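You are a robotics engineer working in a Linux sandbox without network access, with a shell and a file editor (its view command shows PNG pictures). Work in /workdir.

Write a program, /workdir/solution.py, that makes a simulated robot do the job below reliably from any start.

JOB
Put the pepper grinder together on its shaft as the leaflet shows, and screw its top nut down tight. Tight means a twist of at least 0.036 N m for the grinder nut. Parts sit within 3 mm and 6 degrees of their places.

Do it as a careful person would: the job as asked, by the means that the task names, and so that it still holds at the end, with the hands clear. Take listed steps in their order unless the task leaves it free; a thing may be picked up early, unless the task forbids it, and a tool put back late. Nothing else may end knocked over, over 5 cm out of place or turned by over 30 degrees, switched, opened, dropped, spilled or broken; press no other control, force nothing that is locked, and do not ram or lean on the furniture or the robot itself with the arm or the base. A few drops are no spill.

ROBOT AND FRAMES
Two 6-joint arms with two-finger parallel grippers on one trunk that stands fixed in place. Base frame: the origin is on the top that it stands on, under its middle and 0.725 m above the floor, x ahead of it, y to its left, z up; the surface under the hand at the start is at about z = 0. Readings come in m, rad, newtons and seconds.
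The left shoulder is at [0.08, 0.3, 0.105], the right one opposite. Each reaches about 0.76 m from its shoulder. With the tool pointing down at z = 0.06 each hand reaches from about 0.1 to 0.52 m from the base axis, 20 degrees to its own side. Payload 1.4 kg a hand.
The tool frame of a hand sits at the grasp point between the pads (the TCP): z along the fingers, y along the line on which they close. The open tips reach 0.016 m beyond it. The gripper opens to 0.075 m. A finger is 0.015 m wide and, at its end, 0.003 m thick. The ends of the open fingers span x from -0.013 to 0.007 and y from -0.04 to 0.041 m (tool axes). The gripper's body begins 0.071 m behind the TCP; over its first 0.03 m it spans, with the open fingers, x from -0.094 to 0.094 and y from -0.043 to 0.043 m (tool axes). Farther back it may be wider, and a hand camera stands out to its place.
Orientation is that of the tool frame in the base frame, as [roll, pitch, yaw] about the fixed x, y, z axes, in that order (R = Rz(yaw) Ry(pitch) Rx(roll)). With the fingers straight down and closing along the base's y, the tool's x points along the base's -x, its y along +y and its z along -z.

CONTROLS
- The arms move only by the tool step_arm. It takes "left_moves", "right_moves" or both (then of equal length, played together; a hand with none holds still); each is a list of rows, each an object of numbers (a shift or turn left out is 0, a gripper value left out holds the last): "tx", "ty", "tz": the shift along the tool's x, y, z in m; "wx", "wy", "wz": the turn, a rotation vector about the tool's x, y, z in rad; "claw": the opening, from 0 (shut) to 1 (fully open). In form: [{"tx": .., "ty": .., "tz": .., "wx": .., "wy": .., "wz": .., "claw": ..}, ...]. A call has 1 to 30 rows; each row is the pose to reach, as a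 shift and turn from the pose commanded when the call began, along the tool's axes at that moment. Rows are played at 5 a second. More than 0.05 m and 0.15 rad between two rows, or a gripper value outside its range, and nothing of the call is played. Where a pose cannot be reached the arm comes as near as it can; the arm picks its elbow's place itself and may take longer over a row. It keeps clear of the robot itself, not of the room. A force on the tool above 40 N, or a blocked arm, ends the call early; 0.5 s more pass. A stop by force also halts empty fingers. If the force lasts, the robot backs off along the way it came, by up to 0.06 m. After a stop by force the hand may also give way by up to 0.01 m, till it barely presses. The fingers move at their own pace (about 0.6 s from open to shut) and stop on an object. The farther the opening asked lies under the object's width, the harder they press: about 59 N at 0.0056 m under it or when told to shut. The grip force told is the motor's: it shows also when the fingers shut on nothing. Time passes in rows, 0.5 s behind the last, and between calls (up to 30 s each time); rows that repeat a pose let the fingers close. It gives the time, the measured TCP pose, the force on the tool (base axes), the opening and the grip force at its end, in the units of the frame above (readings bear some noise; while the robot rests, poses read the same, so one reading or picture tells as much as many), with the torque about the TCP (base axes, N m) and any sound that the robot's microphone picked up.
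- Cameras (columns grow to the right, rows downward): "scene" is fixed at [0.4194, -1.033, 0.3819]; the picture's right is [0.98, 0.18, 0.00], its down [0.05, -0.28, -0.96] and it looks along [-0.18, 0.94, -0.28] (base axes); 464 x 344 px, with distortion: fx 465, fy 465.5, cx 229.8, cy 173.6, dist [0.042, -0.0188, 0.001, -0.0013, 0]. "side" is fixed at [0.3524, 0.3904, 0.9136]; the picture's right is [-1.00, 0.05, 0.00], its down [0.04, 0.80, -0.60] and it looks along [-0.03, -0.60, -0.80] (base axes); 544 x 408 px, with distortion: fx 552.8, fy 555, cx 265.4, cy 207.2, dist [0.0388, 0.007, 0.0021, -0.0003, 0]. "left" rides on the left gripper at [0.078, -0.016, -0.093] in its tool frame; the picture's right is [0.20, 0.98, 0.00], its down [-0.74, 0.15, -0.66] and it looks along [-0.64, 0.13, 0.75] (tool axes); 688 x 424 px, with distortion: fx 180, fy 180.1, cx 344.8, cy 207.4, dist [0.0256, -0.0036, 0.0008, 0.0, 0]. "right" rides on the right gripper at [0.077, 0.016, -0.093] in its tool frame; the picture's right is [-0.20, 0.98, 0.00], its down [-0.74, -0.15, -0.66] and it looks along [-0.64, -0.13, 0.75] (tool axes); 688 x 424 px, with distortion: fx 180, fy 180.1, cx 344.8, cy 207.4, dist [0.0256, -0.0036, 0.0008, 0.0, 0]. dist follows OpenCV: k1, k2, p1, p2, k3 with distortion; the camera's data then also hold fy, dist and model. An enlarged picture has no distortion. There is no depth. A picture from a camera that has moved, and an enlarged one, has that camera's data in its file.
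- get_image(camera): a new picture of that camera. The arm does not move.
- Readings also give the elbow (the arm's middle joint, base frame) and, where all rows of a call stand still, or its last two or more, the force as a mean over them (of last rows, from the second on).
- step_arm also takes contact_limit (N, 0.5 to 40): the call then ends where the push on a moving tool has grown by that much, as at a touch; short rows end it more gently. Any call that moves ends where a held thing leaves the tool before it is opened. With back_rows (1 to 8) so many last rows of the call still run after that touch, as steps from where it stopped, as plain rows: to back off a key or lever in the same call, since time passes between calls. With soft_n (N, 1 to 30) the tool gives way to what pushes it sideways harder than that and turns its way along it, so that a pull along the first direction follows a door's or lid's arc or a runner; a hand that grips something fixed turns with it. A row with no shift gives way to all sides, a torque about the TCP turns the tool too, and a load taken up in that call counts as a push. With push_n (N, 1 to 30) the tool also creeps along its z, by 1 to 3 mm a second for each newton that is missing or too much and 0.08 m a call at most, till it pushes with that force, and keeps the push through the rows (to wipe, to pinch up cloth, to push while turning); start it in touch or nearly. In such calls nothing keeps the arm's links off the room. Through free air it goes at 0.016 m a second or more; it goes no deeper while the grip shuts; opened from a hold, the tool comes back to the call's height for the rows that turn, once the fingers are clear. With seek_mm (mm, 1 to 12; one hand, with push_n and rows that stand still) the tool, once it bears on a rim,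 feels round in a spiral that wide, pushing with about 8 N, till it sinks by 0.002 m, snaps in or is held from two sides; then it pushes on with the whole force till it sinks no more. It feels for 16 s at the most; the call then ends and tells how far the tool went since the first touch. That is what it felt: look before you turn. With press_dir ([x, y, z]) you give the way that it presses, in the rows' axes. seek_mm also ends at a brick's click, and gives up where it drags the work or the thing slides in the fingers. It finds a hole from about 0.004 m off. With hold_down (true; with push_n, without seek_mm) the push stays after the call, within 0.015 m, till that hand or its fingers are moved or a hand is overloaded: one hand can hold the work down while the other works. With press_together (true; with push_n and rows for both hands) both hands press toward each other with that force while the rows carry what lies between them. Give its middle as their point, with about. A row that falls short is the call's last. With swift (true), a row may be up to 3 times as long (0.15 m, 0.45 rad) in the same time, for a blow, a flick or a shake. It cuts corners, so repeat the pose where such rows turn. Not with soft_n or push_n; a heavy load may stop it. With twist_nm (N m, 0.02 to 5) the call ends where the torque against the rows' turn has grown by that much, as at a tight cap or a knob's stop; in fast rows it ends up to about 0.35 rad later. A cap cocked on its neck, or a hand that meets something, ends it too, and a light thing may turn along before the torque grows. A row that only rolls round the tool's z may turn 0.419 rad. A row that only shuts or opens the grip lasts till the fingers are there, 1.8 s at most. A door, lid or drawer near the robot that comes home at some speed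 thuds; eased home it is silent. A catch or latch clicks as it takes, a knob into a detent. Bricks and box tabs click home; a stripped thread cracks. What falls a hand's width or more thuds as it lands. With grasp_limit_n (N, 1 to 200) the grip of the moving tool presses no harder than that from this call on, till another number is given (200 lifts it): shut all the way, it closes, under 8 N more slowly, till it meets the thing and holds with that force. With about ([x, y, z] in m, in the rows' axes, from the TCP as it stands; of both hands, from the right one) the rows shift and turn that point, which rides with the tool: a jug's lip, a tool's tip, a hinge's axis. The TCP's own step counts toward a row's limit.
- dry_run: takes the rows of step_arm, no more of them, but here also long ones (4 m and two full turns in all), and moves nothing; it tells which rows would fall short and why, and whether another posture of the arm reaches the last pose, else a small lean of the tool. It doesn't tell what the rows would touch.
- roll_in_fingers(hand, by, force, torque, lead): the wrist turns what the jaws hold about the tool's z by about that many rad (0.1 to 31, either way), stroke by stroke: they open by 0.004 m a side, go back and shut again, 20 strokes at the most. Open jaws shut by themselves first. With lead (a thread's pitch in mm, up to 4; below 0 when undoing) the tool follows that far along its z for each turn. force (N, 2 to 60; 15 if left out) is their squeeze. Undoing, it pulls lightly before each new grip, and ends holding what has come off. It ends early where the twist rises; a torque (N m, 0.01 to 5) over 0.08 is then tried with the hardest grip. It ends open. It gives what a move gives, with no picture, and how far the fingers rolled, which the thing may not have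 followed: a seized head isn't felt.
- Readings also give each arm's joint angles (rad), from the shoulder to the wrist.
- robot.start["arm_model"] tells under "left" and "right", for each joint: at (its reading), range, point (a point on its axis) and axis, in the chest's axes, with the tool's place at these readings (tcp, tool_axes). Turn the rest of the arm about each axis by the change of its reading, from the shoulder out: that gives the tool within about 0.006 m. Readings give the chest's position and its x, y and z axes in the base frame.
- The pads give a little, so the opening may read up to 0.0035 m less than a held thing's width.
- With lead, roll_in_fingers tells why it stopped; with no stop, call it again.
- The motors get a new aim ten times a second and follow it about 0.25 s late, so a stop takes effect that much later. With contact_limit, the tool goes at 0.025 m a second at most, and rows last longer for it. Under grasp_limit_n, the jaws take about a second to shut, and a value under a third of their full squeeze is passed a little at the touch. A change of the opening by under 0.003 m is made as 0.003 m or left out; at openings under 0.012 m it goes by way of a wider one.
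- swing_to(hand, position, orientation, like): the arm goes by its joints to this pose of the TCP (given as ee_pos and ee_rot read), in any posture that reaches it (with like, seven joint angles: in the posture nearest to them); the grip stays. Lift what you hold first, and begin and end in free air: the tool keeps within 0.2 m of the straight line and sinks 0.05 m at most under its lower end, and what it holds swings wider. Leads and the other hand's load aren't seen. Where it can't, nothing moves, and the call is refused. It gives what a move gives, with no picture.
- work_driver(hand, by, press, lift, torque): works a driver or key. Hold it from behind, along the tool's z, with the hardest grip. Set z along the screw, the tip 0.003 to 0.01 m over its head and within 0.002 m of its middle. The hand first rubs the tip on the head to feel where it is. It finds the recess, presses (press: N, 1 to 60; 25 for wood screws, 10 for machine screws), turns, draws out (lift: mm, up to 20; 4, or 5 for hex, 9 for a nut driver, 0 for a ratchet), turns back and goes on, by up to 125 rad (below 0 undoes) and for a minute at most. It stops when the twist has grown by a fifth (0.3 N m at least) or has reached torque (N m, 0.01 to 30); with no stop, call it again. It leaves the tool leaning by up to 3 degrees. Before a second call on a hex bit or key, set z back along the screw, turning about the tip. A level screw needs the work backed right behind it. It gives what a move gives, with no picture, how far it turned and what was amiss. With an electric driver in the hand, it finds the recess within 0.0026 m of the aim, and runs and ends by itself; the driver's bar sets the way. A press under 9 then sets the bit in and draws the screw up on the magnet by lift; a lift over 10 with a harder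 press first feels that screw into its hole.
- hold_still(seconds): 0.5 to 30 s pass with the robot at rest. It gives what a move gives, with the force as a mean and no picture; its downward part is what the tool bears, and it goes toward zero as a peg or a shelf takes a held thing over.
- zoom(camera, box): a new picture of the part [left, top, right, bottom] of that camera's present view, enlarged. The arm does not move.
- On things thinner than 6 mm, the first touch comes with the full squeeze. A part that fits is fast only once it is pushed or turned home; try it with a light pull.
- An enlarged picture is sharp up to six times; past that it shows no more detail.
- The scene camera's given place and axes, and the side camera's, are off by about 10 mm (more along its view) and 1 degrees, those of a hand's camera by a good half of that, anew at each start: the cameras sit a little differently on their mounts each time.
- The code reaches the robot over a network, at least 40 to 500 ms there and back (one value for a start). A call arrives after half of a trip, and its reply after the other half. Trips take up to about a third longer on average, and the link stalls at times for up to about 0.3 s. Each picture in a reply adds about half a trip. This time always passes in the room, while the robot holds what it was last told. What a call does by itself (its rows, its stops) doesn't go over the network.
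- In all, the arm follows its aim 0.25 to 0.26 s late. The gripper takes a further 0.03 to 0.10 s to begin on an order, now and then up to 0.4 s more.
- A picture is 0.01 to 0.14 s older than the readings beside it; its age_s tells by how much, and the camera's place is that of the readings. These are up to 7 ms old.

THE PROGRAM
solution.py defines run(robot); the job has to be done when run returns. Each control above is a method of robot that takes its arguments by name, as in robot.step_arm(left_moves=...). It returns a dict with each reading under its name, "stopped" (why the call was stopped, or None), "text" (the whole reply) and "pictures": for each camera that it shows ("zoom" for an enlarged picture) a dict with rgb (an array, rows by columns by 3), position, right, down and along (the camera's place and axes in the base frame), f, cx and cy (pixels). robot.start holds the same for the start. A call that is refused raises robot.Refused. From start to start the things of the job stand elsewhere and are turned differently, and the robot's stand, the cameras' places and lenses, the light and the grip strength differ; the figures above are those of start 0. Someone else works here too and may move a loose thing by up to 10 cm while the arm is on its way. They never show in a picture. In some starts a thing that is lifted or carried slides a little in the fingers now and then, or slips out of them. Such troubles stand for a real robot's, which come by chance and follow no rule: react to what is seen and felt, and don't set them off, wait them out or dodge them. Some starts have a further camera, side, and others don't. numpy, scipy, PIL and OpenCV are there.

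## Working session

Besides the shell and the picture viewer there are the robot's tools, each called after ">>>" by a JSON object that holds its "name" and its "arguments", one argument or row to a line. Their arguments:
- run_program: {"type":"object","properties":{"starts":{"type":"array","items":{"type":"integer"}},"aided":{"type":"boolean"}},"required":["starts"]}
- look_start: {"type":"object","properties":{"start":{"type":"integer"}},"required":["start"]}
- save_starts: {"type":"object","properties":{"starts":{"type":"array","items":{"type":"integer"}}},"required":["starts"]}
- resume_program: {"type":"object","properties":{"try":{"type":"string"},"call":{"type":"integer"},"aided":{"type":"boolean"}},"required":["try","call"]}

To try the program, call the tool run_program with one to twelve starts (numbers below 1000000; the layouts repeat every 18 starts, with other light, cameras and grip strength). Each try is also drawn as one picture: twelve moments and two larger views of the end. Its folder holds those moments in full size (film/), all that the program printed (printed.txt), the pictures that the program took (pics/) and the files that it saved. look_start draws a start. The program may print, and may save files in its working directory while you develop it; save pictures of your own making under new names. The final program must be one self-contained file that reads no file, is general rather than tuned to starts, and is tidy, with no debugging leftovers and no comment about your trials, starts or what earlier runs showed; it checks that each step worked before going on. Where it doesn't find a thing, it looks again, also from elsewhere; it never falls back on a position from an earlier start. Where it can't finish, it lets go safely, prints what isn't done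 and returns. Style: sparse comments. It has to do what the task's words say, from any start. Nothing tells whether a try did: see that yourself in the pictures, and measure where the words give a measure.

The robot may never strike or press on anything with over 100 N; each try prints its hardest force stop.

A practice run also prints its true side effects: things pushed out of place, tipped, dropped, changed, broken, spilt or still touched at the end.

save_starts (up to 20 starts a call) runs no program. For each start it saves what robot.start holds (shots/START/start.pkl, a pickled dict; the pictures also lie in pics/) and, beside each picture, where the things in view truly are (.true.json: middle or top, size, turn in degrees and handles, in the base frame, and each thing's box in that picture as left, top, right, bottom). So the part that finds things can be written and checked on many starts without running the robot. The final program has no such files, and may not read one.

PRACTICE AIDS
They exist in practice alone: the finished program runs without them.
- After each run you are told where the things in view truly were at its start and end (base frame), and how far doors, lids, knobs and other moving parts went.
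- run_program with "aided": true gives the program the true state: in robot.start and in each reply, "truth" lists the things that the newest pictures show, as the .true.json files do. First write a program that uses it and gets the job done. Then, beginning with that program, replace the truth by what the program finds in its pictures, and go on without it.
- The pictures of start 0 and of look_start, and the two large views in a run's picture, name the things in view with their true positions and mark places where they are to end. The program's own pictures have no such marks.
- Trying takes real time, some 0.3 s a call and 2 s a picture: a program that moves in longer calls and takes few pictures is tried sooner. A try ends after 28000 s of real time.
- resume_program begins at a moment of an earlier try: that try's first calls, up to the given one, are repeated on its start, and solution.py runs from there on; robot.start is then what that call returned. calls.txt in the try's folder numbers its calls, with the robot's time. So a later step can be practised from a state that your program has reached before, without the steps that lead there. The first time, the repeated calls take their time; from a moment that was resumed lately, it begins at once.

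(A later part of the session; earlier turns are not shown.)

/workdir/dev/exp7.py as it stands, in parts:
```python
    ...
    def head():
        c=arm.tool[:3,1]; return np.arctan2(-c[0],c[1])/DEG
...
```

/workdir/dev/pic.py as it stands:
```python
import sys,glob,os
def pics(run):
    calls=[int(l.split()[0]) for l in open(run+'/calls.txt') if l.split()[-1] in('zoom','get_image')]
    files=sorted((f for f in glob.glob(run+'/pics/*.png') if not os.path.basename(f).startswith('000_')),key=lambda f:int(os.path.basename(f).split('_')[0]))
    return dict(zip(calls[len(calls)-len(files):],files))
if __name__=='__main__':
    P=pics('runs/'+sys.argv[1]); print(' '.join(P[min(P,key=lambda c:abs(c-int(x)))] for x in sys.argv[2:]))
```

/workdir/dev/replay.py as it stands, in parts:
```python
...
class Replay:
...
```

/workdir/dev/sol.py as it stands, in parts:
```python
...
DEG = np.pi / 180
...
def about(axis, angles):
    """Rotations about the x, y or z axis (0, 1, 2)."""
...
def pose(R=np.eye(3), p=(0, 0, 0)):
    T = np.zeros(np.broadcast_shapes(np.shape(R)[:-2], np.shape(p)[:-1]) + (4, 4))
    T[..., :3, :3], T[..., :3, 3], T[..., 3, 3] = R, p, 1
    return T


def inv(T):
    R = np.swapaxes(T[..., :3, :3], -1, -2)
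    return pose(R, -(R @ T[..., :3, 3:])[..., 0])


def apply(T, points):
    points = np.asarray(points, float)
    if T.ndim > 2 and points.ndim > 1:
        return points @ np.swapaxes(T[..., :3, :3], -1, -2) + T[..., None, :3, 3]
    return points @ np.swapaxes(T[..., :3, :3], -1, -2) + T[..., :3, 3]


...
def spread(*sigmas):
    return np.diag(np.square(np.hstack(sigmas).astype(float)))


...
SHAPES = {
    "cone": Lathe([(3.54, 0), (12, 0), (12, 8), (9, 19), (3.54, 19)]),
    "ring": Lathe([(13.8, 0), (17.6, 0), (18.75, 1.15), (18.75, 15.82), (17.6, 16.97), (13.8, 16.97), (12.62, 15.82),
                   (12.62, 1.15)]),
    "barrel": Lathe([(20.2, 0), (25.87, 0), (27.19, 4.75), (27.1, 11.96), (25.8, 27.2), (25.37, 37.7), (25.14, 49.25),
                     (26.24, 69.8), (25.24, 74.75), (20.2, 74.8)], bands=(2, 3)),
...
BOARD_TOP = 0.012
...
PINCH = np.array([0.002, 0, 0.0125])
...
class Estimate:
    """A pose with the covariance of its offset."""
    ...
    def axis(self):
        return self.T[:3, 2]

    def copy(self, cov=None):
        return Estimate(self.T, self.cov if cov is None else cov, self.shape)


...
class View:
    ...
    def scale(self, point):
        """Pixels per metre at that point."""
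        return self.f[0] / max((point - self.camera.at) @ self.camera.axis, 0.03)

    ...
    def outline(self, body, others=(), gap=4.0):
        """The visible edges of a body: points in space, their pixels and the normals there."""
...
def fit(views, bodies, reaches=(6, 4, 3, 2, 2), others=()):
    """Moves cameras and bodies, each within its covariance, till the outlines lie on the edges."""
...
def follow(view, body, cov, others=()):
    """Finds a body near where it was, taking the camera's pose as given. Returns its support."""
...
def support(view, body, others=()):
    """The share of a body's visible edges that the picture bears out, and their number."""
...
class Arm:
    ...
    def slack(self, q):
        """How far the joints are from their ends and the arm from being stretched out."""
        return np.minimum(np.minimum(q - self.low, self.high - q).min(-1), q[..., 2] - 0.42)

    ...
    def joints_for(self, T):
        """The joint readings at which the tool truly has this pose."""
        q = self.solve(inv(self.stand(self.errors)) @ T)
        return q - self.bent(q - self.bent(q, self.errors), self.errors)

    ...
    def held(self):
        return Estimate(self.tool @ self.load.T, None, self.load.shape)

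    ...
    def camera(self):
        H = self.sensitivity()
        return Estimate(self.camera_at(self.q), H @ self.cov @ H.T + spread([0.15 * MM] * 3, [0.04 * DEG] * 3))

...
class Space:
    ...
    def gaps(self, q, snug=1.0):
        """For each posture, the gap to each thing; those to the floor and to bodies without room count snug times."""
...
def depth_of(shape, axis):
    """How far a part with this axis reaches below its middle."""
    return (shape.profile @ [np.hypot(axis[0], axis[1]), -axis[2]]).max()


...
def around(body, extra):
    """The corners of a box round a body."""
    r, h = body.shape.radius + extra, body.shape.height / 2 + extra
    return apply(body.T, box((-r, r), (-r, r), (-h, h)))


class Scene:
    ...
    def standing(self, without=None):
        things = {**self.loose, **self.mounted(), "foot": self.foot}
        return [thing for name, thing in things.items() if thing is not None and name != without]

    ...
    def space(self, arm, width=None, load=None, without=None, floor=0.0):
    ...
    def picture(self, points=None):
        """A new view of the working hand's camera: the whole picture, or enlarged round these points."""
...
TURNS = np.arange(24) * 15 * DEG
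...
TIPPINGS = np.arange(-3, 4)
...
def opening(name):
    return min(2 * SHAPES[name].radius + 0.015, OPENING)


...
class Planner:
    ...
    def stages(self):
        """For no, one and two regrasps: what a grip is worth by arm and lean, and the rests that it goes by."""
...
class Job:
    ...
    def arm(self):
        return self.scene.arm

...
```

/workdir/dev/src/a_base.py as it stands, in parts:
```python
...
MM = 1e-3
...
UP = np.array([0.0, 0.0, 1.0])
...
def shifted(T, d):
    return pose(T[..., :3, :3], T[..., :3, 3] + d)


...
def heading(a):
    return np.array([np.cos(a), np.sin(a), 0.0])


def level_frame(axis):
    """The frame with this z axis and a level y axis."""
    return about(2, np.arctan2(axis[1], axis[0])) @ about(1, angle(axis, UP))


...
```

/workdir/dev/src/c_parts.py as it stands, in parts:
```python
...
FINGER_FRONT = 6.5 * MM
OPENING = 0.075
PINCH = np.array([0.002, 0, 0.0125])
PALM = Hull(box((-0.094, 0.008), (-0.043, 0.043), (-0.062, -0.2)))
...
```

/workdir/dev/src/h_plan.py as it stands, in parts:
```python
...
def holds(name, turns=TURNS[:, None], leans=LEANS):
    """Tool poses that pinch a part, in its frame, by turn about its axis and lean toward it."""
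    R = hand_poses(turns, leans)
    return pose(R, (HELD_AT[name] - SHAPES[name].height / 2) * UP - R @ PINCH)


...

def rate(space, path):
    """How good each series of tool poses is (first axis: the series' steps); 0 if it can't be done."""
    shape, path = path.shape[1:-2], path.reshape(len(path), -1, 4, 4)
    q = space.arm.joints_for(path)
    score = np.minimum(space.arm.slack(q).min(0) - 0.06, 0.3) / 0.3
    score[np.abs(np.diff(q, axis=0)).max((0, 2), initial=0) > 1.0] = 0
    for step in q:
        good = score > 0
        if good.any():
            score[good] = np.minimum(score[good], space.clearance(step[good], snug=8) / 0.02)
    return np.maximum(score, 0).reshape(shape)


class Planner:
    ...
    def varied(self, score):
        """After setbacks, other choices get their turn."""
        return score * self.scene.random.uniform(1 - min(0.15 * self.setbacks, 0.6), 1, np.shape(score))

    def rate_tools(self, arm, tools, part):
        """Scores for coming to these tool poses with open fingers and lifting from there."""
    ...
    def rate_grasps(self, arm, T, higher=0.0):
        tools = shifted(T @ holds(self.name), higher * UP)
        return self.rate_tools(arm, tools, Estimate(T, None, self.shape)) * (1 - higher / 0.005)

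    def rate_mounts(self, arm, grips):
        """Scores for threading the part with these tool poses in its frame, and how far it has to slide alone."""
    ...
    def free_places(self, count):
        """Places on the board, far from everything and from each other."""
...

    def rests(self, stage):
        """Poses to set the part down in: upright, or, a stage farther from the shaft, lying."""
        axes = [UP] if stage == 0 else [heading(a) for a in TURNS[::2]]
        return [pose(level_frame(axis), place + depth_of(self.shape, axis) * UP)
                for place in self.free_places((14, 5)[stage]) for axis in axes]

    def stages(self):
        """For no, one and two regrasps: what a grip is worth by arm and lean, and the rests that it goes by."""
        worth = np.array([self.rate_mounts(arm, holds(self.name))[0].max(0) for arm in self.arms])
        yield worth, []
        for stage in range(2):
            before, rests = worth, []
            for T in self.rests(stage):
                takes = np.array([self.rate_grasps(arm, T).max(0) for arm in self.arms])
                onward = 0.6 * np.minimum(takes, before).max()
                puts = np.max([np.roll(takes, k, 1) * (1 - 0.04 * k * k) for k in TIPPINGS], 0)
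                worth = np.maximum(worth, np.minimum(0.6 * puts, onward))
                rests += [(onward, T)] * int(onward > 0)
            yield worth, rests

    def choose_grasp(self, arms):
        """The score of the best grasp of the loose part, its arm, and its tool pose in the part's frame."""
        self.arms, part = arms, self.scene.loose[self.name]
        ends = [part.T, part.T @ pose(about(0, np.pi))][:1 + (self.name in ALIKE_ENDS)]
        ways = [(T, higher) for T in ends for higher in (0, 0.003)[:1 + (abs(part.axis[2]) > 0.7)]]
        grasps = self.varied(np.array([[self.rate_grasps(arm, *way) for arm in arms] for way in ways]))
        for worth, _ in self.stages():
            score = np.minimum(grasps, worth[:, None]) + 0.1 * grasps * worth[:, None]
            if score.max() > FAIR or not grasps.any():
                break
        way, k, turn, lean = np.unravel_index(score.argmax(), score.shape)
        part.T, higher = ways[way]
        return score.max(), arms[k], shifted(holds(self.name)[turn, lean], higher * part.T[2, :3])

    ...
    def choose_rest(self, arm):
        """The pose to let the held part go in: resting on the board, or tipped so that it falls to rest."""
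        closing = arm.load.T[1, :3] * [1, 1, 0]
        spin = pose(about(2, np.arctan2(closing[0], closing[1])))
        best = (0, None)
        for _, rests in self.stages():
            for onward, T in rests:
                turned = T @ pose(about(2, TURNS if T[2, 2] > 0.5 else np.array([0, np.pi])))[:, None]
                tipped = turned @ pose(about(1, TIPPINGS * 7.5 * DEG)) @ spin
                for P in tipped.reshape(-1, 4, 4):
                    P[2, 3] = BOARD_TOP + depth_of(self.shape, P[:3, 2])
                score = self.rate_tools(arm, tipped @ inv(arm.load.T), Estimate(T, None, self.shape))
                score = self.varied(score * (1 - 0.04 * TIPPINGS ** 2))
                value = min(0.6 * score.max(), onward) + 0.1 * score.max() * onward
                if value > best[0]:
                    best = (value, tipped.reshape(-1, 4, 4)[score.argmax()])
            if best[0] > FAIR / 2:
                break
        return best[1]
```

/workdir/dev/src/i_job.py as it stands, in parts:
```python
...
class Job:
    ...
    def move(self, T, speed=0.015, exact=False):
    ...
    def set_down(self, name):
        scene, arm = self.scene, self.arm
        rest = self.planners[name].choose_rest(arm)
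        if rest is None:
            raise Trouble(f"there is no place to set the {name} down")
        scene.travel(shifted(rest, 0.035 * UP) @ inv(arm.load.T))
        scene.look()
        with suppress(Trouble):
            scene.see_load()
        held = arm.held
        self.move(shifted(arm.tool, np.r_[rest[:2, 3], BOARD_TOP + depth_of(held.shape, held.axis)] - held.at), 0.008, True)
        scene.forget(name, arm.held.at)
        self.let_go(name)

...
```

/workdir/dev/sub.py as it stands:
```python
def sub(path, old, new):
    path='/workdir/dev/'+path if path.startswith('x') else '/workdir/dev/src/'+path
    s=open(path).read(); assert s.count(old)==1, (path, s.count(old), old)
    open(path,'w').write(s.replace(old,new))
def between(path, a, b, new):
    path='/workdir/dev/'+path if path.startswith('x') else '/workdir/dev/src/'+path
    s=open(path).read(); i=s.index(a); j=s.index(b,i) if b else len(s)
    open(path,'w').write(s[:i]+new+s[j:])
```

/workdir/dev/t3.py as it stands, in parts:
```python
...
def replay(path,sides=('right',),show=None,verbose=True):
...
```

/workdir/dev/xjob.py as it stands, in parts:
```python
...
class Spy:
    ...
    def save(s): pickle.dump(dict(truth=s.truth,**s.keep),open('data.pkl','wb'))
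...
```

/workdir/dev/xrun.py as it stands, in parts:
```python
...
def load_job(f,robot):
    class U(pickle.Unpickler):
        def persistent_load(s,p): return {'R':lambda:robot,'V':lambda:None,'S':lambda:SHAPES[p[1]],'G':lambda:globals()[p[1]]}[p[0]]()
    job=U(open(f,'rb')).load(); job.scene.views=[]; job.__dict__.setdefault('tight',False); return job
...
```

```bash
cd /workdir && sed -n 150,170p runs/028_start103/log.txt | cut -c1-250; ls runs/028_start103/state_04*.pkl; cat > /tmp/a1.py <<'E'
exec(open('/workdir/dev/replay.py').read())
job=load_job('/workdir/runs/028_start103/state_0487.pkl',None)
s=job.scene; arm=s.arm; p=job.planners['nut']
print('load',arm.load.at*1e3,arm.load.axis, 'arms',[a.side for a in p.arms])
g=inv(arm.load.T); print('pinch in part',apply(g,PINCH)*1e3)
closing = arm.load.T[1, :3] * [1, 1, 0]
spin = pose(about(2, np.arctan2(closing[0], closing[1])))
for st,(w,rests) in enumerate(p.stages()):
    print(st,len(rests),np.round(w,2))
    if st<2: continue
    for onward,T in rests[:40]:
        turned = T @ pose(about(2, TURNS if T[2, 2] > 0.5 else np.array([0, np.pi])))[:, None]
        tipped = turned @ pose(about(1, TIPPINGS * 7.5 * DEG)) @ spin
        for P in tipped.reshape(-1, 4, 4):
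            P[2, 3] = BOARD_TOP + depth_of(p.shape, P[:3, 2])
        tools=(tipped@inv(arm.load.T))
        sound=(np.abs(tools[..., 2, 1]) < 0.55) & (tools[..., 2, 2] < -0.2)
        sp=s.space(arm,opening('nut'),without='nut'); sp.bodies.append((Estimate(T,None,p.shape),0))
        q=arm.joints_for(tools[sound]); ok=arm.slack(q)>.06
        if ok.any():
            G=sp.gaps(q[ok])
            print('%.2f'%onward,np.round(T[:3,3]*1e3),np.round(T[:3,2],1),[(int(np.degrees(np.arccos(-t[2,2]))),int(gg.argmin()),round(gg.min()*1e3,1)) for t,gg in zip(tools[sound][ok],G)])
E
python /tmp/a1.py
```

```text
 487    load 0.67/27 d[ 1.9 -1.3 -3.3] 1.8deg
 487 == step nut left load missing [] clock 753 real 1193 cpu 124
 487   mount score 0.00 lean -133 slide 0
 487   rest None
 487 !! trouble <run_path>.Trouble: there is no place to set the nut down width 17.0 shares [] None | truth [0.412, -0.118, 0.046] y-132.0 t180
       clock: 752.6 | left_ee_pos: [0.4009, -0.126, 0.0619] | left_ee_rot: [-3.074, 0.826, -3.087] | left_force: [1.5, -3.0, -1.4] | left_wrist_torque: [-0.01, -0.03, 0.01] | left_width: 0.017 | left_finger_force: 32.5 | left_joint angles: [1.037, 0.
 487 == step nut left load missing [] clock 753 real 1196 cpu 126
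 488 == step nut left load missing [] clock 760 real 1208 cpu 126
 488   mount score 0.00 lean -133 slide 0
 488   rest None
 488 !! trouble <run_path>.Trouble: there is no place to set the nut down width 17.0 shares [] None | truth [0.412, -0.118, 0.046] y-132.0 t180
       clock: 760.2 | left_ee_pos: [0.4009, -0.126, 0.0619] | left_ee_rot: [-3.074, 0.826, -3.087] | left_force: [0.8, -2.8, -0.7] | left_mean force: [1.09, -2.69, -0.78] | left_wrist_torque: [-0.03, -0.01, 0.02] | left_width: 0.017 | left_finger_for
 488 == step nut left load missing [] clock 760 real 1210 cpu 129
 489 == step nut left load missing [] clock 764 real 1217 cpu 129
 489   mount score 0.00 lean -133 slide 0
 489   rest None
 489 !! trouble <run_path>.Trouble: there is no place to set the nut down width 17.0 shares [] None | truth [0.412, -0.118, 0.046] y-132.0 t180
       clock: 764.3 | left_ee_pos: [0.4009, -0.126, 0.0619] | left_ee_rot: [-3.074, 0.826, -3.087] | left_force: [1.4, -3.1, -0.1] | left_mean force: [1.09, -2.65, -0.7] | left_wrist_torque: [-0.03, -0.02, 0.08] | left_width: 0.017 | left_finger_forc
 489 == step nut left load missing [] clock 764 real 1220 cpu 132
 490 == step nut left load missing [] clock 768 real 1227 cpu 132
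 490   mount score 0.00 lean -133 slide 0
runs/028_start103/state_0413.pkl
runs/028_start103/state_0416.pkl
runs/028_start103/state_0431.pkl
runs/028_start103/state_0472.pkl
runs/028_start103/state_0475.pkl
runs/028_start103/state_0487.pkl
runs/028_start103/state_0488.pkl
runs/028_start103/state_0489.pkl
runs/028_start103/state_0490.pkl
runs/028_start103/state_0491.pkl
runs/028_start103/state_0492.pkl
runs/028_start103/state_0493.pkl
runs/028_start103/state_0494.pkl
runs/028_start103/state_0495.pkl
runs/028_start103/state_0496.pkl
load [ 4.73 -0.74  8.41] [ 0.73 -0.    0.68] arms ['left']
pinch in part [-4.86  0.73  0.77]
0 0 [[0.   0.   0.   0.   0.   0.   0.   0.   0.   0.   0.   0.   0.   0.   0.   0.   0.   0.   0.   0.   0.   0.   0.   0.   0.   0.   0.   0.37 0.96 0.99 0.83 0.47 0.   0.   0.   0.   0.   0.   0.
  0.   0.   0.   0.   0.   0.   0.   0.   0.  ]]
1 14 [[0.   0.   0.   0.   0.   0.   0.   0.   0.   0.   0.   0.   0.   0.   0.   0.   0.14 0.23 0.33 0.44 0.5  0.58 0.59 0.59 0.59 0.59 0.59 0.59 0.96 0.99 0.83 0.58 0.5  0.41 0.31 0.   0.   0.   0.
  0.   0.   0.   0.   0.   0.   0.   0.   0.  ]]
2 36 [[0.   0.   0.   0.   0.24 0.25 0.28 0.35 0.35 0.35 0.35 0.35 0.35 0.35 0.35 0.35 0.35 0.35 0.35 0.44 0.5  0.58 0.59 0.59 0.59 0.59 0.59 0.59 0.96 0.99 0.83 0.58 0.5  0.41 0.35 0.35 0.35 0.35 0.35
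  0.35 0.35 0.3  0.29 0.25 0.25 0.25 0.24 0.  ]]
0.30 [263. -52.  21.] [0.9 0.5 0. ] [(20, 4, np.float64(-0.4)), (27, 4, np.float64(-1.5)), (35, 4, np.float64(-2.5)), (42, 0, np.float64(-9.1)), (50, 0, np.float64(-19.9)), (57, 0, np.float64(-30.4))]
0.30 [263. -52.  21.] [0.5 0.9 0. ] [(20, 4, np.float64(-0.4))]
0.35 [263. -52.  21.] [-1.  0.  0.] [(20, 4, np.float64(-0.4))]
0.30 [263. -52.  21.] [-0.9 -0.5  0. ] [(20, 4, np.float64(-0.4)), (27, 4, np.float64(-1.5)), (35, 4, np.float64(-8.4)), (42, 4, np.float64(-15.0)), (50, 0, np.float64(-19.9)), (57, 0, np.float64(-30.4))]
0.30 [363. -52.  21.] [-0.9 -0.5  0. ] [(20, 10, np.float64(-3.4))]
0.19 [263.  58.  21.] [1. 0. 0.] [(20, 4, np.float64(-0.4)), (27, 4, np.float64(-1.5)), (35, 4, np.float64(-2.5)), (42, 0, np.float64(-9.1)), (50, 0, np.float64(-19.9)), (57, 0, np.float64(-30.4)), (65, 0, np.float64(-41.9))]
0.19 [263.  58.  21.] [0.9 0.5 0. ] [(20, 4, np.float64(-0.4)), (27, 4, np.float64(-1.5)), (35, 4, np.float64(-2.5)), (42, 0, np.float64(-9.1)), (50, 0, np.float64(-19.9)), (57, 0, np.float64(-30.4)), (65, 0, np.float64(-41.9))]
0.30 [263.  58.  21.] [0.5 0.9 0. ] [(20, 4, np.float64(-0.4)), (27, 4, np.float64(-1.5)), (35, 4, np.float64(-8.4)), (42, 4, np.float64(-15.0))]
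0.20 [263.  58.  21.] [0. 1. 0.] [(20, 4, np.float64(-0.4)), (27, 4, np.float64(-1.5))]
0.26 [263.  58.  21.] [-0.5  0.9  0. ] [(20, 4, np.float64(-0.4))]
0.26 [263.  58.  21.] [-0.9  0.5  0. ] [(20, 4, np.float64(-0.4))]
0.29 [263.  58.  21.] [-1.  0.  0.] [(20, 13, np.float64(-7.5)), (27, 13, np.float64(-23.1))]
0.35 [263.  58.  21.] [-0.9 -0.5  0. ] [(20, 13, np.float64(-14.5)), (27, 13, np.float64(-33.7)), (35, 13, np.float64(-28.7)), (42, 10, np.float64(-19.2)), (50, 0, np.float64(-19.9)), (57, 0, np.float64(-30.4))]
0.25 [263.  58.  21.] [-0.5 -0.9  0. ] [(20, 4, np.float64(-0.4)), (27, 4, np.float64(-1.5)), (35, 4, np.float64(-8.4)), (42, 4, np.float64(-15.0)), (50, 0, np.float64(-19.9)), (57, 0, np.float64(-30.4)), (65, 0, np.float64(-41.9))]
0.19 [263. 168.  21.] [1. 0. 0.] [(50, 0, np.float64(-19.9)), (57, 0, np.float64(-30.4))]
0.24 [263. 168.  21.] [0.9 0.5 0. ] [(20, 4, np.float64(-0.4)), (27, 4, np.float64(-1.5)), (35, 4, np.float64(-2.5)), (42, 0, np.float64(-9.1)), (50, 0, np.float64(-19.9)), (57, 0, np.float64(-30.4)), (65, 0, np.float64(-41.9))]
0.09 [263. 168.  21.] [0. 1. 0.] [(20, 4, np.float64(-0.4)), (27, 4, np.float64(-1.5)), (35, 4, np.float64(-8.4)), (42, 4, np.float64(-15.0)), (50, 0, np.float64(-19.9))]
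0.00 [263. 168.  21.] [-0.5  0.9  0. ] [(20, 4, np.float64(-0.4)), (27, 4, np.float64(-1.5)), (35, 4, np.float64(-8.4))]
0.14 [263. 168.  21.] [-1.  0.  0.] [(20, 4, np.float64(-0.4)), (27, 4, np.float64(-1.5)), (35, 4, np.float64(-8.4))]
0.35 [263. 168.  21.] [-0.9 -0.5  0. ] [(20, 4, np.float64(-0.4)), (27, 4, np.float64(-1.5)), (35, 4, np.float64(-8.4)), (42, 3, np.float64(-15.6)), (50, 3, np.float64(-22.7))]
0.30 [263. 168.  21.] [-0.5 -0.9  0. ] [(20, 3, np.float64(-16.1)), (27, 3, np.float64(-25.3)), (35, 3, np.float64(-36.0)), (42, 3, np.float64(-50.5)), (50, 3, np.float64(-73.6)), (57, 3, np.float64(-85.5)), (65, 3, np.float64(-81.2))]
0.25 [263. 168.  21.] [-0. -1.  0.] [(20, 3, np.float64(-16.0)), (27, 3, np.float64(-26.2)), (35, 3, np.float64(-37.2)), (42, 3, np.float64(-64.6)), (50, 3, np.float64(-89.6)), (57, 3, np.float64(-89.3)), (65, 3, np.float64(-70.6))]
```

```bash
cd /workdir && cat dev/sub.py && grep -n "def depth_of" -A8 dev/src/*.py && grep -n "def level_frame" -A8 dev/src/*.py && grep -n "def rest_of" -A22 dev/src/*.py && grep -n "def shifted" -A8 dev/src/a_base.py && grep -n "def apply" -A8 dev/src/a_base.py
```

```text
def sub(path, old, new):
    path='/workdir/dev/'+path if path.startswith('x') else '/workdir/dev/src/'+path
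    s=open(path).read(); assert s.count(old)==1, (path, s.count(old), old)
    open(path,'w').write(s.replace(old,new))
def between(path, a, b, new):
    path='/workdir/dev/'+path if path.startswith('x') else '/workdir/dev/src/'+path
    s=open(path).read(); i=s.index(a); j=s.index(b,i) if b else len(s)
    open(path,'w').write(s[:i]+new+s[j:])
dev/src/g1_find.py:63:def depth_of(shape, axis):
dev/src/g1_find.py-64-    """How far a part with this axis reaches below its middle."""
dev/src/g1_find.py-65-    return (shape.profile @ [np.hypot(axis[0], axis[1]), -axis[2]]).max()
dev/src/g1_find.py-66-
dev/src/g1_find.py-67-
dev/src/g1_find.py-68-def rest_of(board, part):
dev/src/g1_find.py-69-    """The pose near this one in which the part stands or lies flat, or None."""
dev/src/g1_find.py-70-    R = about(2, np.arctan2(board.T[1, 0], board.T[0, 0]))
dev/src/g1_find.py-71-    for axis in (UP, -UP, heading(np.arctan2(part.axis[1], part.axis[0]))):
dev/src/a_base.py:98:def level_frame(axis):
dev/src/a_base.py-99-    """The frame with this z axis and a level y axis."""
dev/src/a_base.py-100-    return about(2, np.arctan2(axis[1], axis[0])) @ about(1, angle(axis, UP))
dev/src/a_base.py-101-
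dev/src/a_base.py-102-
dev/src/a_base.py-103-def spread(*sigmas):
dev/src/a_base.py-104-    return np.diag(np.square(np.hstack(sigmas).astype(float)))
dev/src/g1_find.py:68:def rest_of(board, part):
dev/src/g1_find.py-69-    """The pose near this one in which the part stands or lies flat, or None."""
dev/src/g1_find.py-70-    R = about(2, np.arctan2(board.T[1, 0], board.T[0, 0]))
dev/src/g1_find.py-71-    for axis in (UP, -UP, heading(np.arctan2(part.axis[1], part.axis[0]))):
dev/src/g1_find.py-72-        for level in (BOARD_TOP, 0):
dev/src/g1_find.py-73-            height = level + depth_of(part.shape, axis)
dev/src/g1_find.py-74-            if angle(axis, part.axis) < 9 * DEG and abs(part.at[2] - height) < 0.0045:
dev/src/g1_find.py-75-                return pose(R @ level_frame(axis @ R), [*part.at[:2], height])
dev/src/g1_find.py-76-    return None
dev/src/g1_find.py-77-
dev/src/g1_find.py-78-
dev/src/g1_find.py-79-def recognise(views, board, name, point, others):
dev/src/g1_find.py-80-    """The part near this point, in the pose that these close views bear out best, and how well they do."""
dev/src/g1_find.py-81-    shape, cameras = SHAPES[name], [view.camera for view in views]
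dev/src/g1_find.py-82-    small = [view.reduced(min(1, 28 / (shape.bound * view.scale(point)))) for view in views]
dev/src/g1_find.py-83-    level, doubt = ground_level(board, point), 0.006 + 0.3 * shape.bound
dev/src/g1_find.py-84-    steps = [np.arange(-reach, reach, shape.bound / 12) for reach in (2.5 * doubt, 2.5 * doubt, BOARD_TOP)]
dev/src/g1_find.py-85-    shifts = np.stack(np.meshgrid(*steps), -1).reshape(-1, 3)
dev/src/g1_find.py-86-    moves = [np.round(view.project(point + shifts) - view.project(point)).astype(int) for view in small]
dev/src/g1_find.py-87-    odds = np.float32(-0.008 * ((shifts / [doubt, doubt, 0.006]) ** 2).sum(1))
dev/src/g1_find.py-88-    guesses = []
dev/src/g1_find.py-89-    for k, axis in enumerate(np.r_[RESTS, directions(200)]):
dev/src/g1_find.py-90-        if axis[2] < -1e-6 and name in ALIKE_ENDS:
78:def shifted(T, d):
79-    return pose(T[..., :3, :3], T[..., :3, 3] + d)
80-
81-
82-def turn_between(a, b):
83-    """The shortest rotation that takes direction a to direction b."""
84-    axis = np.cross(a, b)
85-    if np.linalg.norm(axis) < 1e-9:
86-        axis = np.cross(a, [0.6, 0.8, 0.0])
61:def apply(T, points):
62-    points = np.asarray(points, float)
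63-    if T.ndim > 2 and points.ndim > 1:
64-        return points @ np.swapaxes(T[..., :3, :3], -1, -2) + T[..., None, :3, 3]
65-    return points @ np.swapaxes(T[..., :3, :3], -1, -2) + T[..., :3, 3]
66-
67-
68-def nudged(T, d):
69-    """T shifted by d[:3] and turned by d[3:] about its own origin, both in world axes."""
```

```bash
cd /workdir && cat > /tmp/e1.py <<'E'
exec(open('/workdir/dev/sub.py').read())
sub('g1_find.py','''    return (shape.profile @ [np.hypot(axis[0], axis[1]), -axis[2]]).max()
''','''    return (np.stack([np.hypot(axis[..., 0], axis[..., 1]), -axis[..., 2]], -1) @ shape.profile.T).max(-1)
''')
sub('c_parts.py','''OPENING = 0.075
''','''FINGERTIP = np.array([(FINGER_FRONT, 0, 0.016), (-0.005, 0, 0.016)])
OPENING = 0.075
''')
sub('h_plan.py','''def rate(space, path):
''','''def lowered(T, load):
    """Poses of the held part, brought down till it or the fingertips are at the board, and how far it is left to drop."""
    sink = T[..., 2, 3] - BOARD_TOP - depth_of(load.shape, T[..., :3, 2])
    allowed = np.minimum(apply(T @ inv(load.T), FINGERTIP)[..., 2].min(-1) - BOARD_TOP - 1.2 * MM, sink)
    return shifted(T, -allowed[..., None] * UP), sink - allowed


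def rate(space, path):
''')
between('h_plan.py','    def rests(self, stage):','    def choose_grasp','''    def rests(self, stage):
        """Poses to set the part down in, by how far they are from the shaft: upright, lying or on its head."""
        axes = ([UP], [heading(a) for a in TURNS[::2]], [-UP])[stage]
        return [pose(level_frame(axis), place + depth_of(self.shape, axis) * UP)
                for place in self.free_places((14, 5, 8)[stage]) for axis in axes]

    def stages(self):
        """For ever more regrasps: what a grip is worth by arm and lean, and the rests that it goes by."""
        worth = np.array([self.rate_mounts(arm, holds(self.name))[0].max(0) for arm in self.arms])
        yield worth, []
        for stage in range(3):
            before, rests = worth, []
            for T in self.rests(stage):
                takes = np.array([self.rate_grasps(arm, T).max(0) for arm in self.arms])
                onward = 0.6 * np.minimum(takes, before).max()
                puts = np.max([np.roll(takes, k, 1) * (1 - 0.04 * k * k) for k in TIPPINGS], 0)
                worth = np.maximum(worth, np.minimum(0.6 * puts, onward))
                rests.append((onward + 0.001, T))
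            yield worth, rests

''')
between('h_plan.py','                turned = T @ pose(about(2, TURNS if T[2, 2]','                value = min','''                turned = T @ pose(about(2, TURNS if abs(T[2, 2]) > 0.5 else np.array([0, np.pi])))[:, None]
                tipped, drop = lowered(turned @ pose(about(1, TIPPINGS * 7.5 * DEG)) @ spin, arm.load)
                score = self.rate_tools(arm, tipped @ inv(arm.load.T), Estimate(T, None, self.shape))
                score = self.varied(score * (1 - 0.04 * TIPPINGS ** 2) * np.exp(-drop / 0.005))
''')
sub('i_job.py','''        held = arm.held
        self.move(shifted(arm.tool, np.r_[rest[:2, 3], BOARD_TOP + depth_of(held.shape, held.axis)] - held.at), 0.008, True)
''','''        rest, _ = lowered(pose(arm.held.T[:3, :3], rest[:3, 3]), arm.load)
        self.move(rest @ inv(arm.load.T), 0.008, True)
''')
E
python /tmp/e1.py; cat > /tmp/a2.py <<'E'
exec(open('/workdir/dev/replay.py').read())
job=load_job('/workdir/runs/028_start103/state_0487.pkl',None)
s=job.scene; arm=s.arm; p=job.planners['nut']
t=time.time(); r=p.choose_rest(arm); print(time.time()-t); print(np.round(r,3)); print(lowered(r,arm.load)[1], np.degrees(np.arccos(-(r@inv(arm.load.T))[2,2])))
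E
python /tmp/a2.py; grep -n "def heading" -A3 dev/src/a_base.py; grep -n "def pose" -A10 dev/src/a_base.py
```

```text
2.945655107498169
[[-0.13 -0.87 -0.48  0.26]
 [-0.23  0.5  -0.84  0.06]
 [ 0.97  0.   -0.26  0.02]
 [ 0.    0.    0.    1.  ]]
0.002504997163570463 27.768016660193705
94:def heading(a):
95-    return np.array([np.cos(a), np.sin(a), 0.0])
96-
97-
50:def pose(R=np.eye(3), p=(0, 0, 0)):
51-    T = np.zeros(np.broadcast_shapes(np.shape(R)[:-2], np.shape(p)[:-1]) + (4, 4))
52-    T[..., :3, :3], T[..., :3, 3], T[..., 3, 3] = R, p, 1
53-    return T
54-
55-
56-def inv(T):
57-    R = np.swapaxes(T[..., :3, :3], -1, -2)
58-    return pose(R, -(R @ T[..., :3, 3:])[..., 0])
59-
60-
```

```bash
cd /workdir; grep -n "collar" runs/028_start96/log.txt | cut -c1-220 | head -40; echo; grep -n "collar" runs/028_start114/log.txt | cut -c1-220 | head -20
```

```text
3:  14 == step cone right  missing ['foot', 'guide', 'head', 'barrel', 'ring', 'cone', 'collar', 'nut'] clock 20 real 28 cpu 6
5:  21 == step cone right  missing ['guide', 'head', 'barrel', 'ring', 'cone', 'collar', 'nut'] clock 31 real 41 cpu 8
7:  27 == step cone right  missing ['head', 'barrel', 'ring', 'cone', 'collar', 'nut'] clock 39 real 63 cpu 13
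9:  34 == step cone right  missing ['barrel', 'ring', 'cone', 'collar', 'nut'] clock 52 real 88 cpu 20
11:  40 == step cone right  missing ['ring', 'cone', 'collar', 'nut'] clock 64 real 105 cpu 25
13:  46 == step cone right  missing ['cone', 'collar', 'nut'] clock 73 real 127 cpu 30
15:  53 == step cone right  missing ['collar', 'nut'] clock 86 real 173 cpu 40
16:  59   found collar [274.39 216.02   7.95] tilt 0 err [ 0.74 -0.44 -0.05] | truth [0.275, 0.22, 0.008] y-141.0 t0 share 0.71
89: 267 == step collar left  missing [] clock 328 real 555 cpu 78
91: 274   track collar 0.72 moved [-1.1 -0.3 -0. ] err [-0.3 -0.7 -0.1]
92: 276 !! trouble <run_path>.Trouble: the collar is not where it was width 29.3 shares [0.72, 0.27] None | truth [0.275, 0.22, 0.008] y-141.0 t0
94: 276 == step collar right  missing ['collar'] clock 347 real 576 cpu 81
95: 280 == step collar right  missing ['collar'] clock 351 real 585 cpu 81
96: 293   found collar [273.75 215.91   7.95] tilt 0 err [ 0.1  -0.55 -0.05] | truth [0.275, 0.22, 0.008] y-141.0 t0 share 0.67
97: 293 == step collar right  missing [] clock 366 real 604 cpu 86
99: 299   track collar 0.73 moved [-0.5  0.  -0.2] err [-0.4 -0.5 -0.2]
100: 301 !! trouble <run_path>.Trouble: the collar is not where it was width 29.3 shares [0.73, 0.34] None | truth [0.275, 0.22, 0.008] y-141.0 t0
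102: 301 == step collar right  missing ['collar'] clock 377 real 616 cpu 87
103: 305 == step collar right  missing ['collar'] clock 381 real 624 cpu 87
104: 317   found collar [272.54 215.74   7.95] tilt 0 err [-1.11 -0.73 -0.05] | truth [0.275, 0.22, 0.008] y-141.0 t0 share 0.76
105: 317 == step collar right  missing [] clock 394 real 643 cpu 91
107: 323   track collar 0.73 moved [ 0.6 -0.3  0. ] err [-0.5 -1.  -0. ]
108: 325 !! trouble <run_path>.Trouble: the collar is not where it was width 29.3 shares [0.73, 0.29] None | truth [0.275, 0.22, 0.008] y-141.0 t0
110: 325 == step collar right  missing ['collar'] clock 405 real 656 cpu 92
111: 329 == step collar right  missing ['collar'] clock 410 real 665 cpu 92
112: 342   found collar [273.3  216.49   7.95] tilt 0 err [-0.35  0.02 -0.05] | truth [0.275, 0.22, 0.008] y-141.0 t0 share 0.72
113: 342 == step collar right  missing [] clock 423 real 684 cpu 96
115: 347   track collar 0.72 moved [-0.1 -0.8 -0.1] err [-0.4 -0.8 -0.2]
116: 349   track collar 0.74 moved [-2.6  1.  -0.5] err [-3.   0.3 -0.6]
119: 356 == step collar right load missing [] clock 439 real 710 cpu 97
126: 393 == step collar right  missing [] clock 472 real 779 cpu 99
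128: 396   measure collar above -0.2 beside 1.8 aslant 0.8 [0.64, 0.14] | truth [0.451, 0.071, 0.116] y170.0 t0 foot [0.45, 0.07, 0.08] y0.0 t0

3:  14 == step cone right  missing ['foot', 'guide', 'head', 'barrel', 'ring', 'cone', 'collar', 'nut'] clock 25 real 30 cpu 6
5:  21 == step cone right  missing ['guide', 'head', 'barrel', 'ring', 'cone', 'collar', 'nut'] clock 37 real 43 cpu 8
7:  28 == step cone right  missing ['head', 'barrel', 'ring', 'cone', 'collar', 'nut'] clock 51 real 63 cpu 13
9:  35 == step cone right  missing ['barrel', 'ring', 'cone', 'collar', 'nut'] clock 64 real 91 cpu 19
11:  41 == step cone right  missing ['ring', 'cone', 'collar', 'nut'] clock 78 real 114 cpu 24
13:  48 == step cone right  missing ['cone', 'collar', 'nut'] clock 92 real 137 cpu 29
15:  54 == step cone right  missing ['collar', 'nut'] clock 105 real 175 cpu 39
16:  61   found collar [272.16 216.43   7.95] tilt 0 err [ 0.   -0.4  -0.05] | truth [0.275, 0.22, 0.008] y-141.0 t0 share 0.72
96: 303 == step collar left  missing [] clock 462 real 674 cpu 78
98: 310   track collar 0.72 moved [-0.3 -0.4  0. ] err [-0.3 -0.8 -0. ]
99: 312   track collar 0.73 moved [-3.4 -0.2 -2.7] err [-3.7 -1.  -2.7]
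103: 314 == step collar right  missing [] clock 487 real 704 cpu 82
104: 318 == step collar right  missing [] clock 492 real 716 cpu 82
106: 324   track collar 0.74 moved [3.4 0.1 2.6] err [-0.3 -0.8 -0.1]
107: 326   track collar 0.72 moved [-2.   0.7 -0.5] err [-2.3 -0.1 -0.5]
110: 332 == step collar right load missing [] clock 509 real 732 cpu 82
116: 371 == step collar right  missing [] clock 559 real 829 cpu 84
118: 374   measure collar above -0.6 beside 2.0 aslant 0.6 [0.66, 0.08] | truth [0.451, 0.071, 0.116] y175.0 t0 foot [0.45, 0.07, 0.08] y0.0 t0
```

```bash
cd /workdir && grep -n "def overlay" -A22 dev/xjob.py; cat > /tmp/a3.py <<'E'
exec(open('/workdir/dev/replay.py').read())
ims=[]
for run,calls in (('028_start96',(275,300,324,348)),('028_start114',(311,325))):
    R=Replay(run)
    for e in R.events:
        if e['kind']=='track' and e['call'] in calls:
            job=R.job(e['call']); s=job.scene; part=Estimate(e['T'],None,SHAPES[e['name']])
            view=s.picture(around(part,.008)); others=s.standing('collar')+[s.board]
            seen=part.copy(); sh=follow(view,seen,spread(.0015,.0015,.00075,[1.5*DEG]*3),others)
            s2=part.copy(spread(.0015,.0015,.0005,[.5*DEG]*3)); v=copy.copy(view); v.camera=Estimate(view.camera.T); fit([v],[s2],(12,8,6,4,3,2,2),others)
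            print(run,e['call'],'scale',round(view.scale(part.at)/1e3,1),'prior',support(view,part,others),'follow',round(sh,2),np.round((seen.at-part.at)*1e3,1),'fit',support(view,s2,others),np.round((s2.at-part.at)*1e3,1))
            im=view.rgb.copy()
            for b,c in ((part,(255,0,0)),(seen,(0,0,255))):
                for p in view.outline(b,others)[1]: cv2.circle(im,tuple(np.round(p).astype(int)),1,c,-1)
            ims.append(cv2.resize(im,(600,370),interpolation=cv2.INTER_AREA))
Image.fromarray(np.vstack([np.hstack(ims[k:k+2]) for k in (0,2,4)])).save('/tmp/m.png')
E
python /tmp/a3.py
```

```text
34:def overlay(view,bodies,name,others=()):
35-    im=view.rgb.copy()
36-    for b in bodies:
37-        P,u,n=view.outline(b,(*bodies,*others),gap=6)
38-        if len(P)<2: continue
39-        s,c=view.find_edges(u,n,2,b.shape is BOARD)
40-        for p,ss,cc in zip(u,s,c): cv2.circle(im,tuple(np.round(p*8).astype(int)),8,(0,0,255) if cc>.3 and abs(ss)<1.2 else (255,0,0),-1,cv2.LINE_AA,3)
41-    Image.fromarray(im[::-1,::-1]).save(name+'.jpg',quality=88)
42-def to_mine(truth,board):
43-    b=truth['grinder board']; B=pose(about(2,b['yaw']*DEG),b['centre'][:2]+[0])
44-    if board.T[:3,0]@B[:3,0]<0: B=B@pose(about(2,np.pi))
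45-    return board.T@inv(B)
46-def fixed_zoom(robot,cam,P,k=6):
47-    p=robot.start['pictures'].get(cam)
48-    if p is None: return
49-    u=View(p,Estimate(camera_pose(p))).project(np.array(P)); size=np.array(p['rgb'].shape[1::-1]); h=size/k/2; u=np.clip(u,h,size-h)
50-    r=robot.zoom(camera=cam,box=[int(round(x)) for x in np.r_[u-h,u+h]]); Image.fromarray(r['pictures']['zoom']['rgb']).save(f'f_{robot.n:03d}_{robot.tag}_{cam}.jpg')
028_start96 275 scale 7.4 prior (0.08852613459396988, 236) follow 0.27 [-3.1 -0.8 -2.5] fit (0.14604253816017362, 235) [0.2 0.5 0.3]
028_start96 300 scale 7.5 prior (0.06535582637063271, 239) follow 0.34 [-2.8 -3.1 -1.8] fit (0.0728008311520516, 240) [ 1.4 -0.4  0.1]
028_start96 324 scale 7.4 prior (0.07747624712539286, 232) follow 0.29 [-3.3  0.2 -2.2] fit (0.07720213861055887, 236) [0.1 0.3 0.3]
028_start96 348 scale 7.9 prior (0.1875594098607087, 248) follow 0.74 [-2.6  1.  -0.5] fit (0.22141561818798827, 248) [ 0.8 -0.  -0.1]
028_start114 311 scale 7.4 prior (0.05213779235111781, 236) follow 0.73 [-3.4 -0.2 -2.7] fit (0.08430102590598502, 236) [0.3 0.8 0.3]
028_start114 325 scale 7.7 prior (0.1661822688866026, 243) follow 0.72 [-2.   0.7 -0.5] fit (0.7224105263360332, 239) [-2.   0.7 -0.5]
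```

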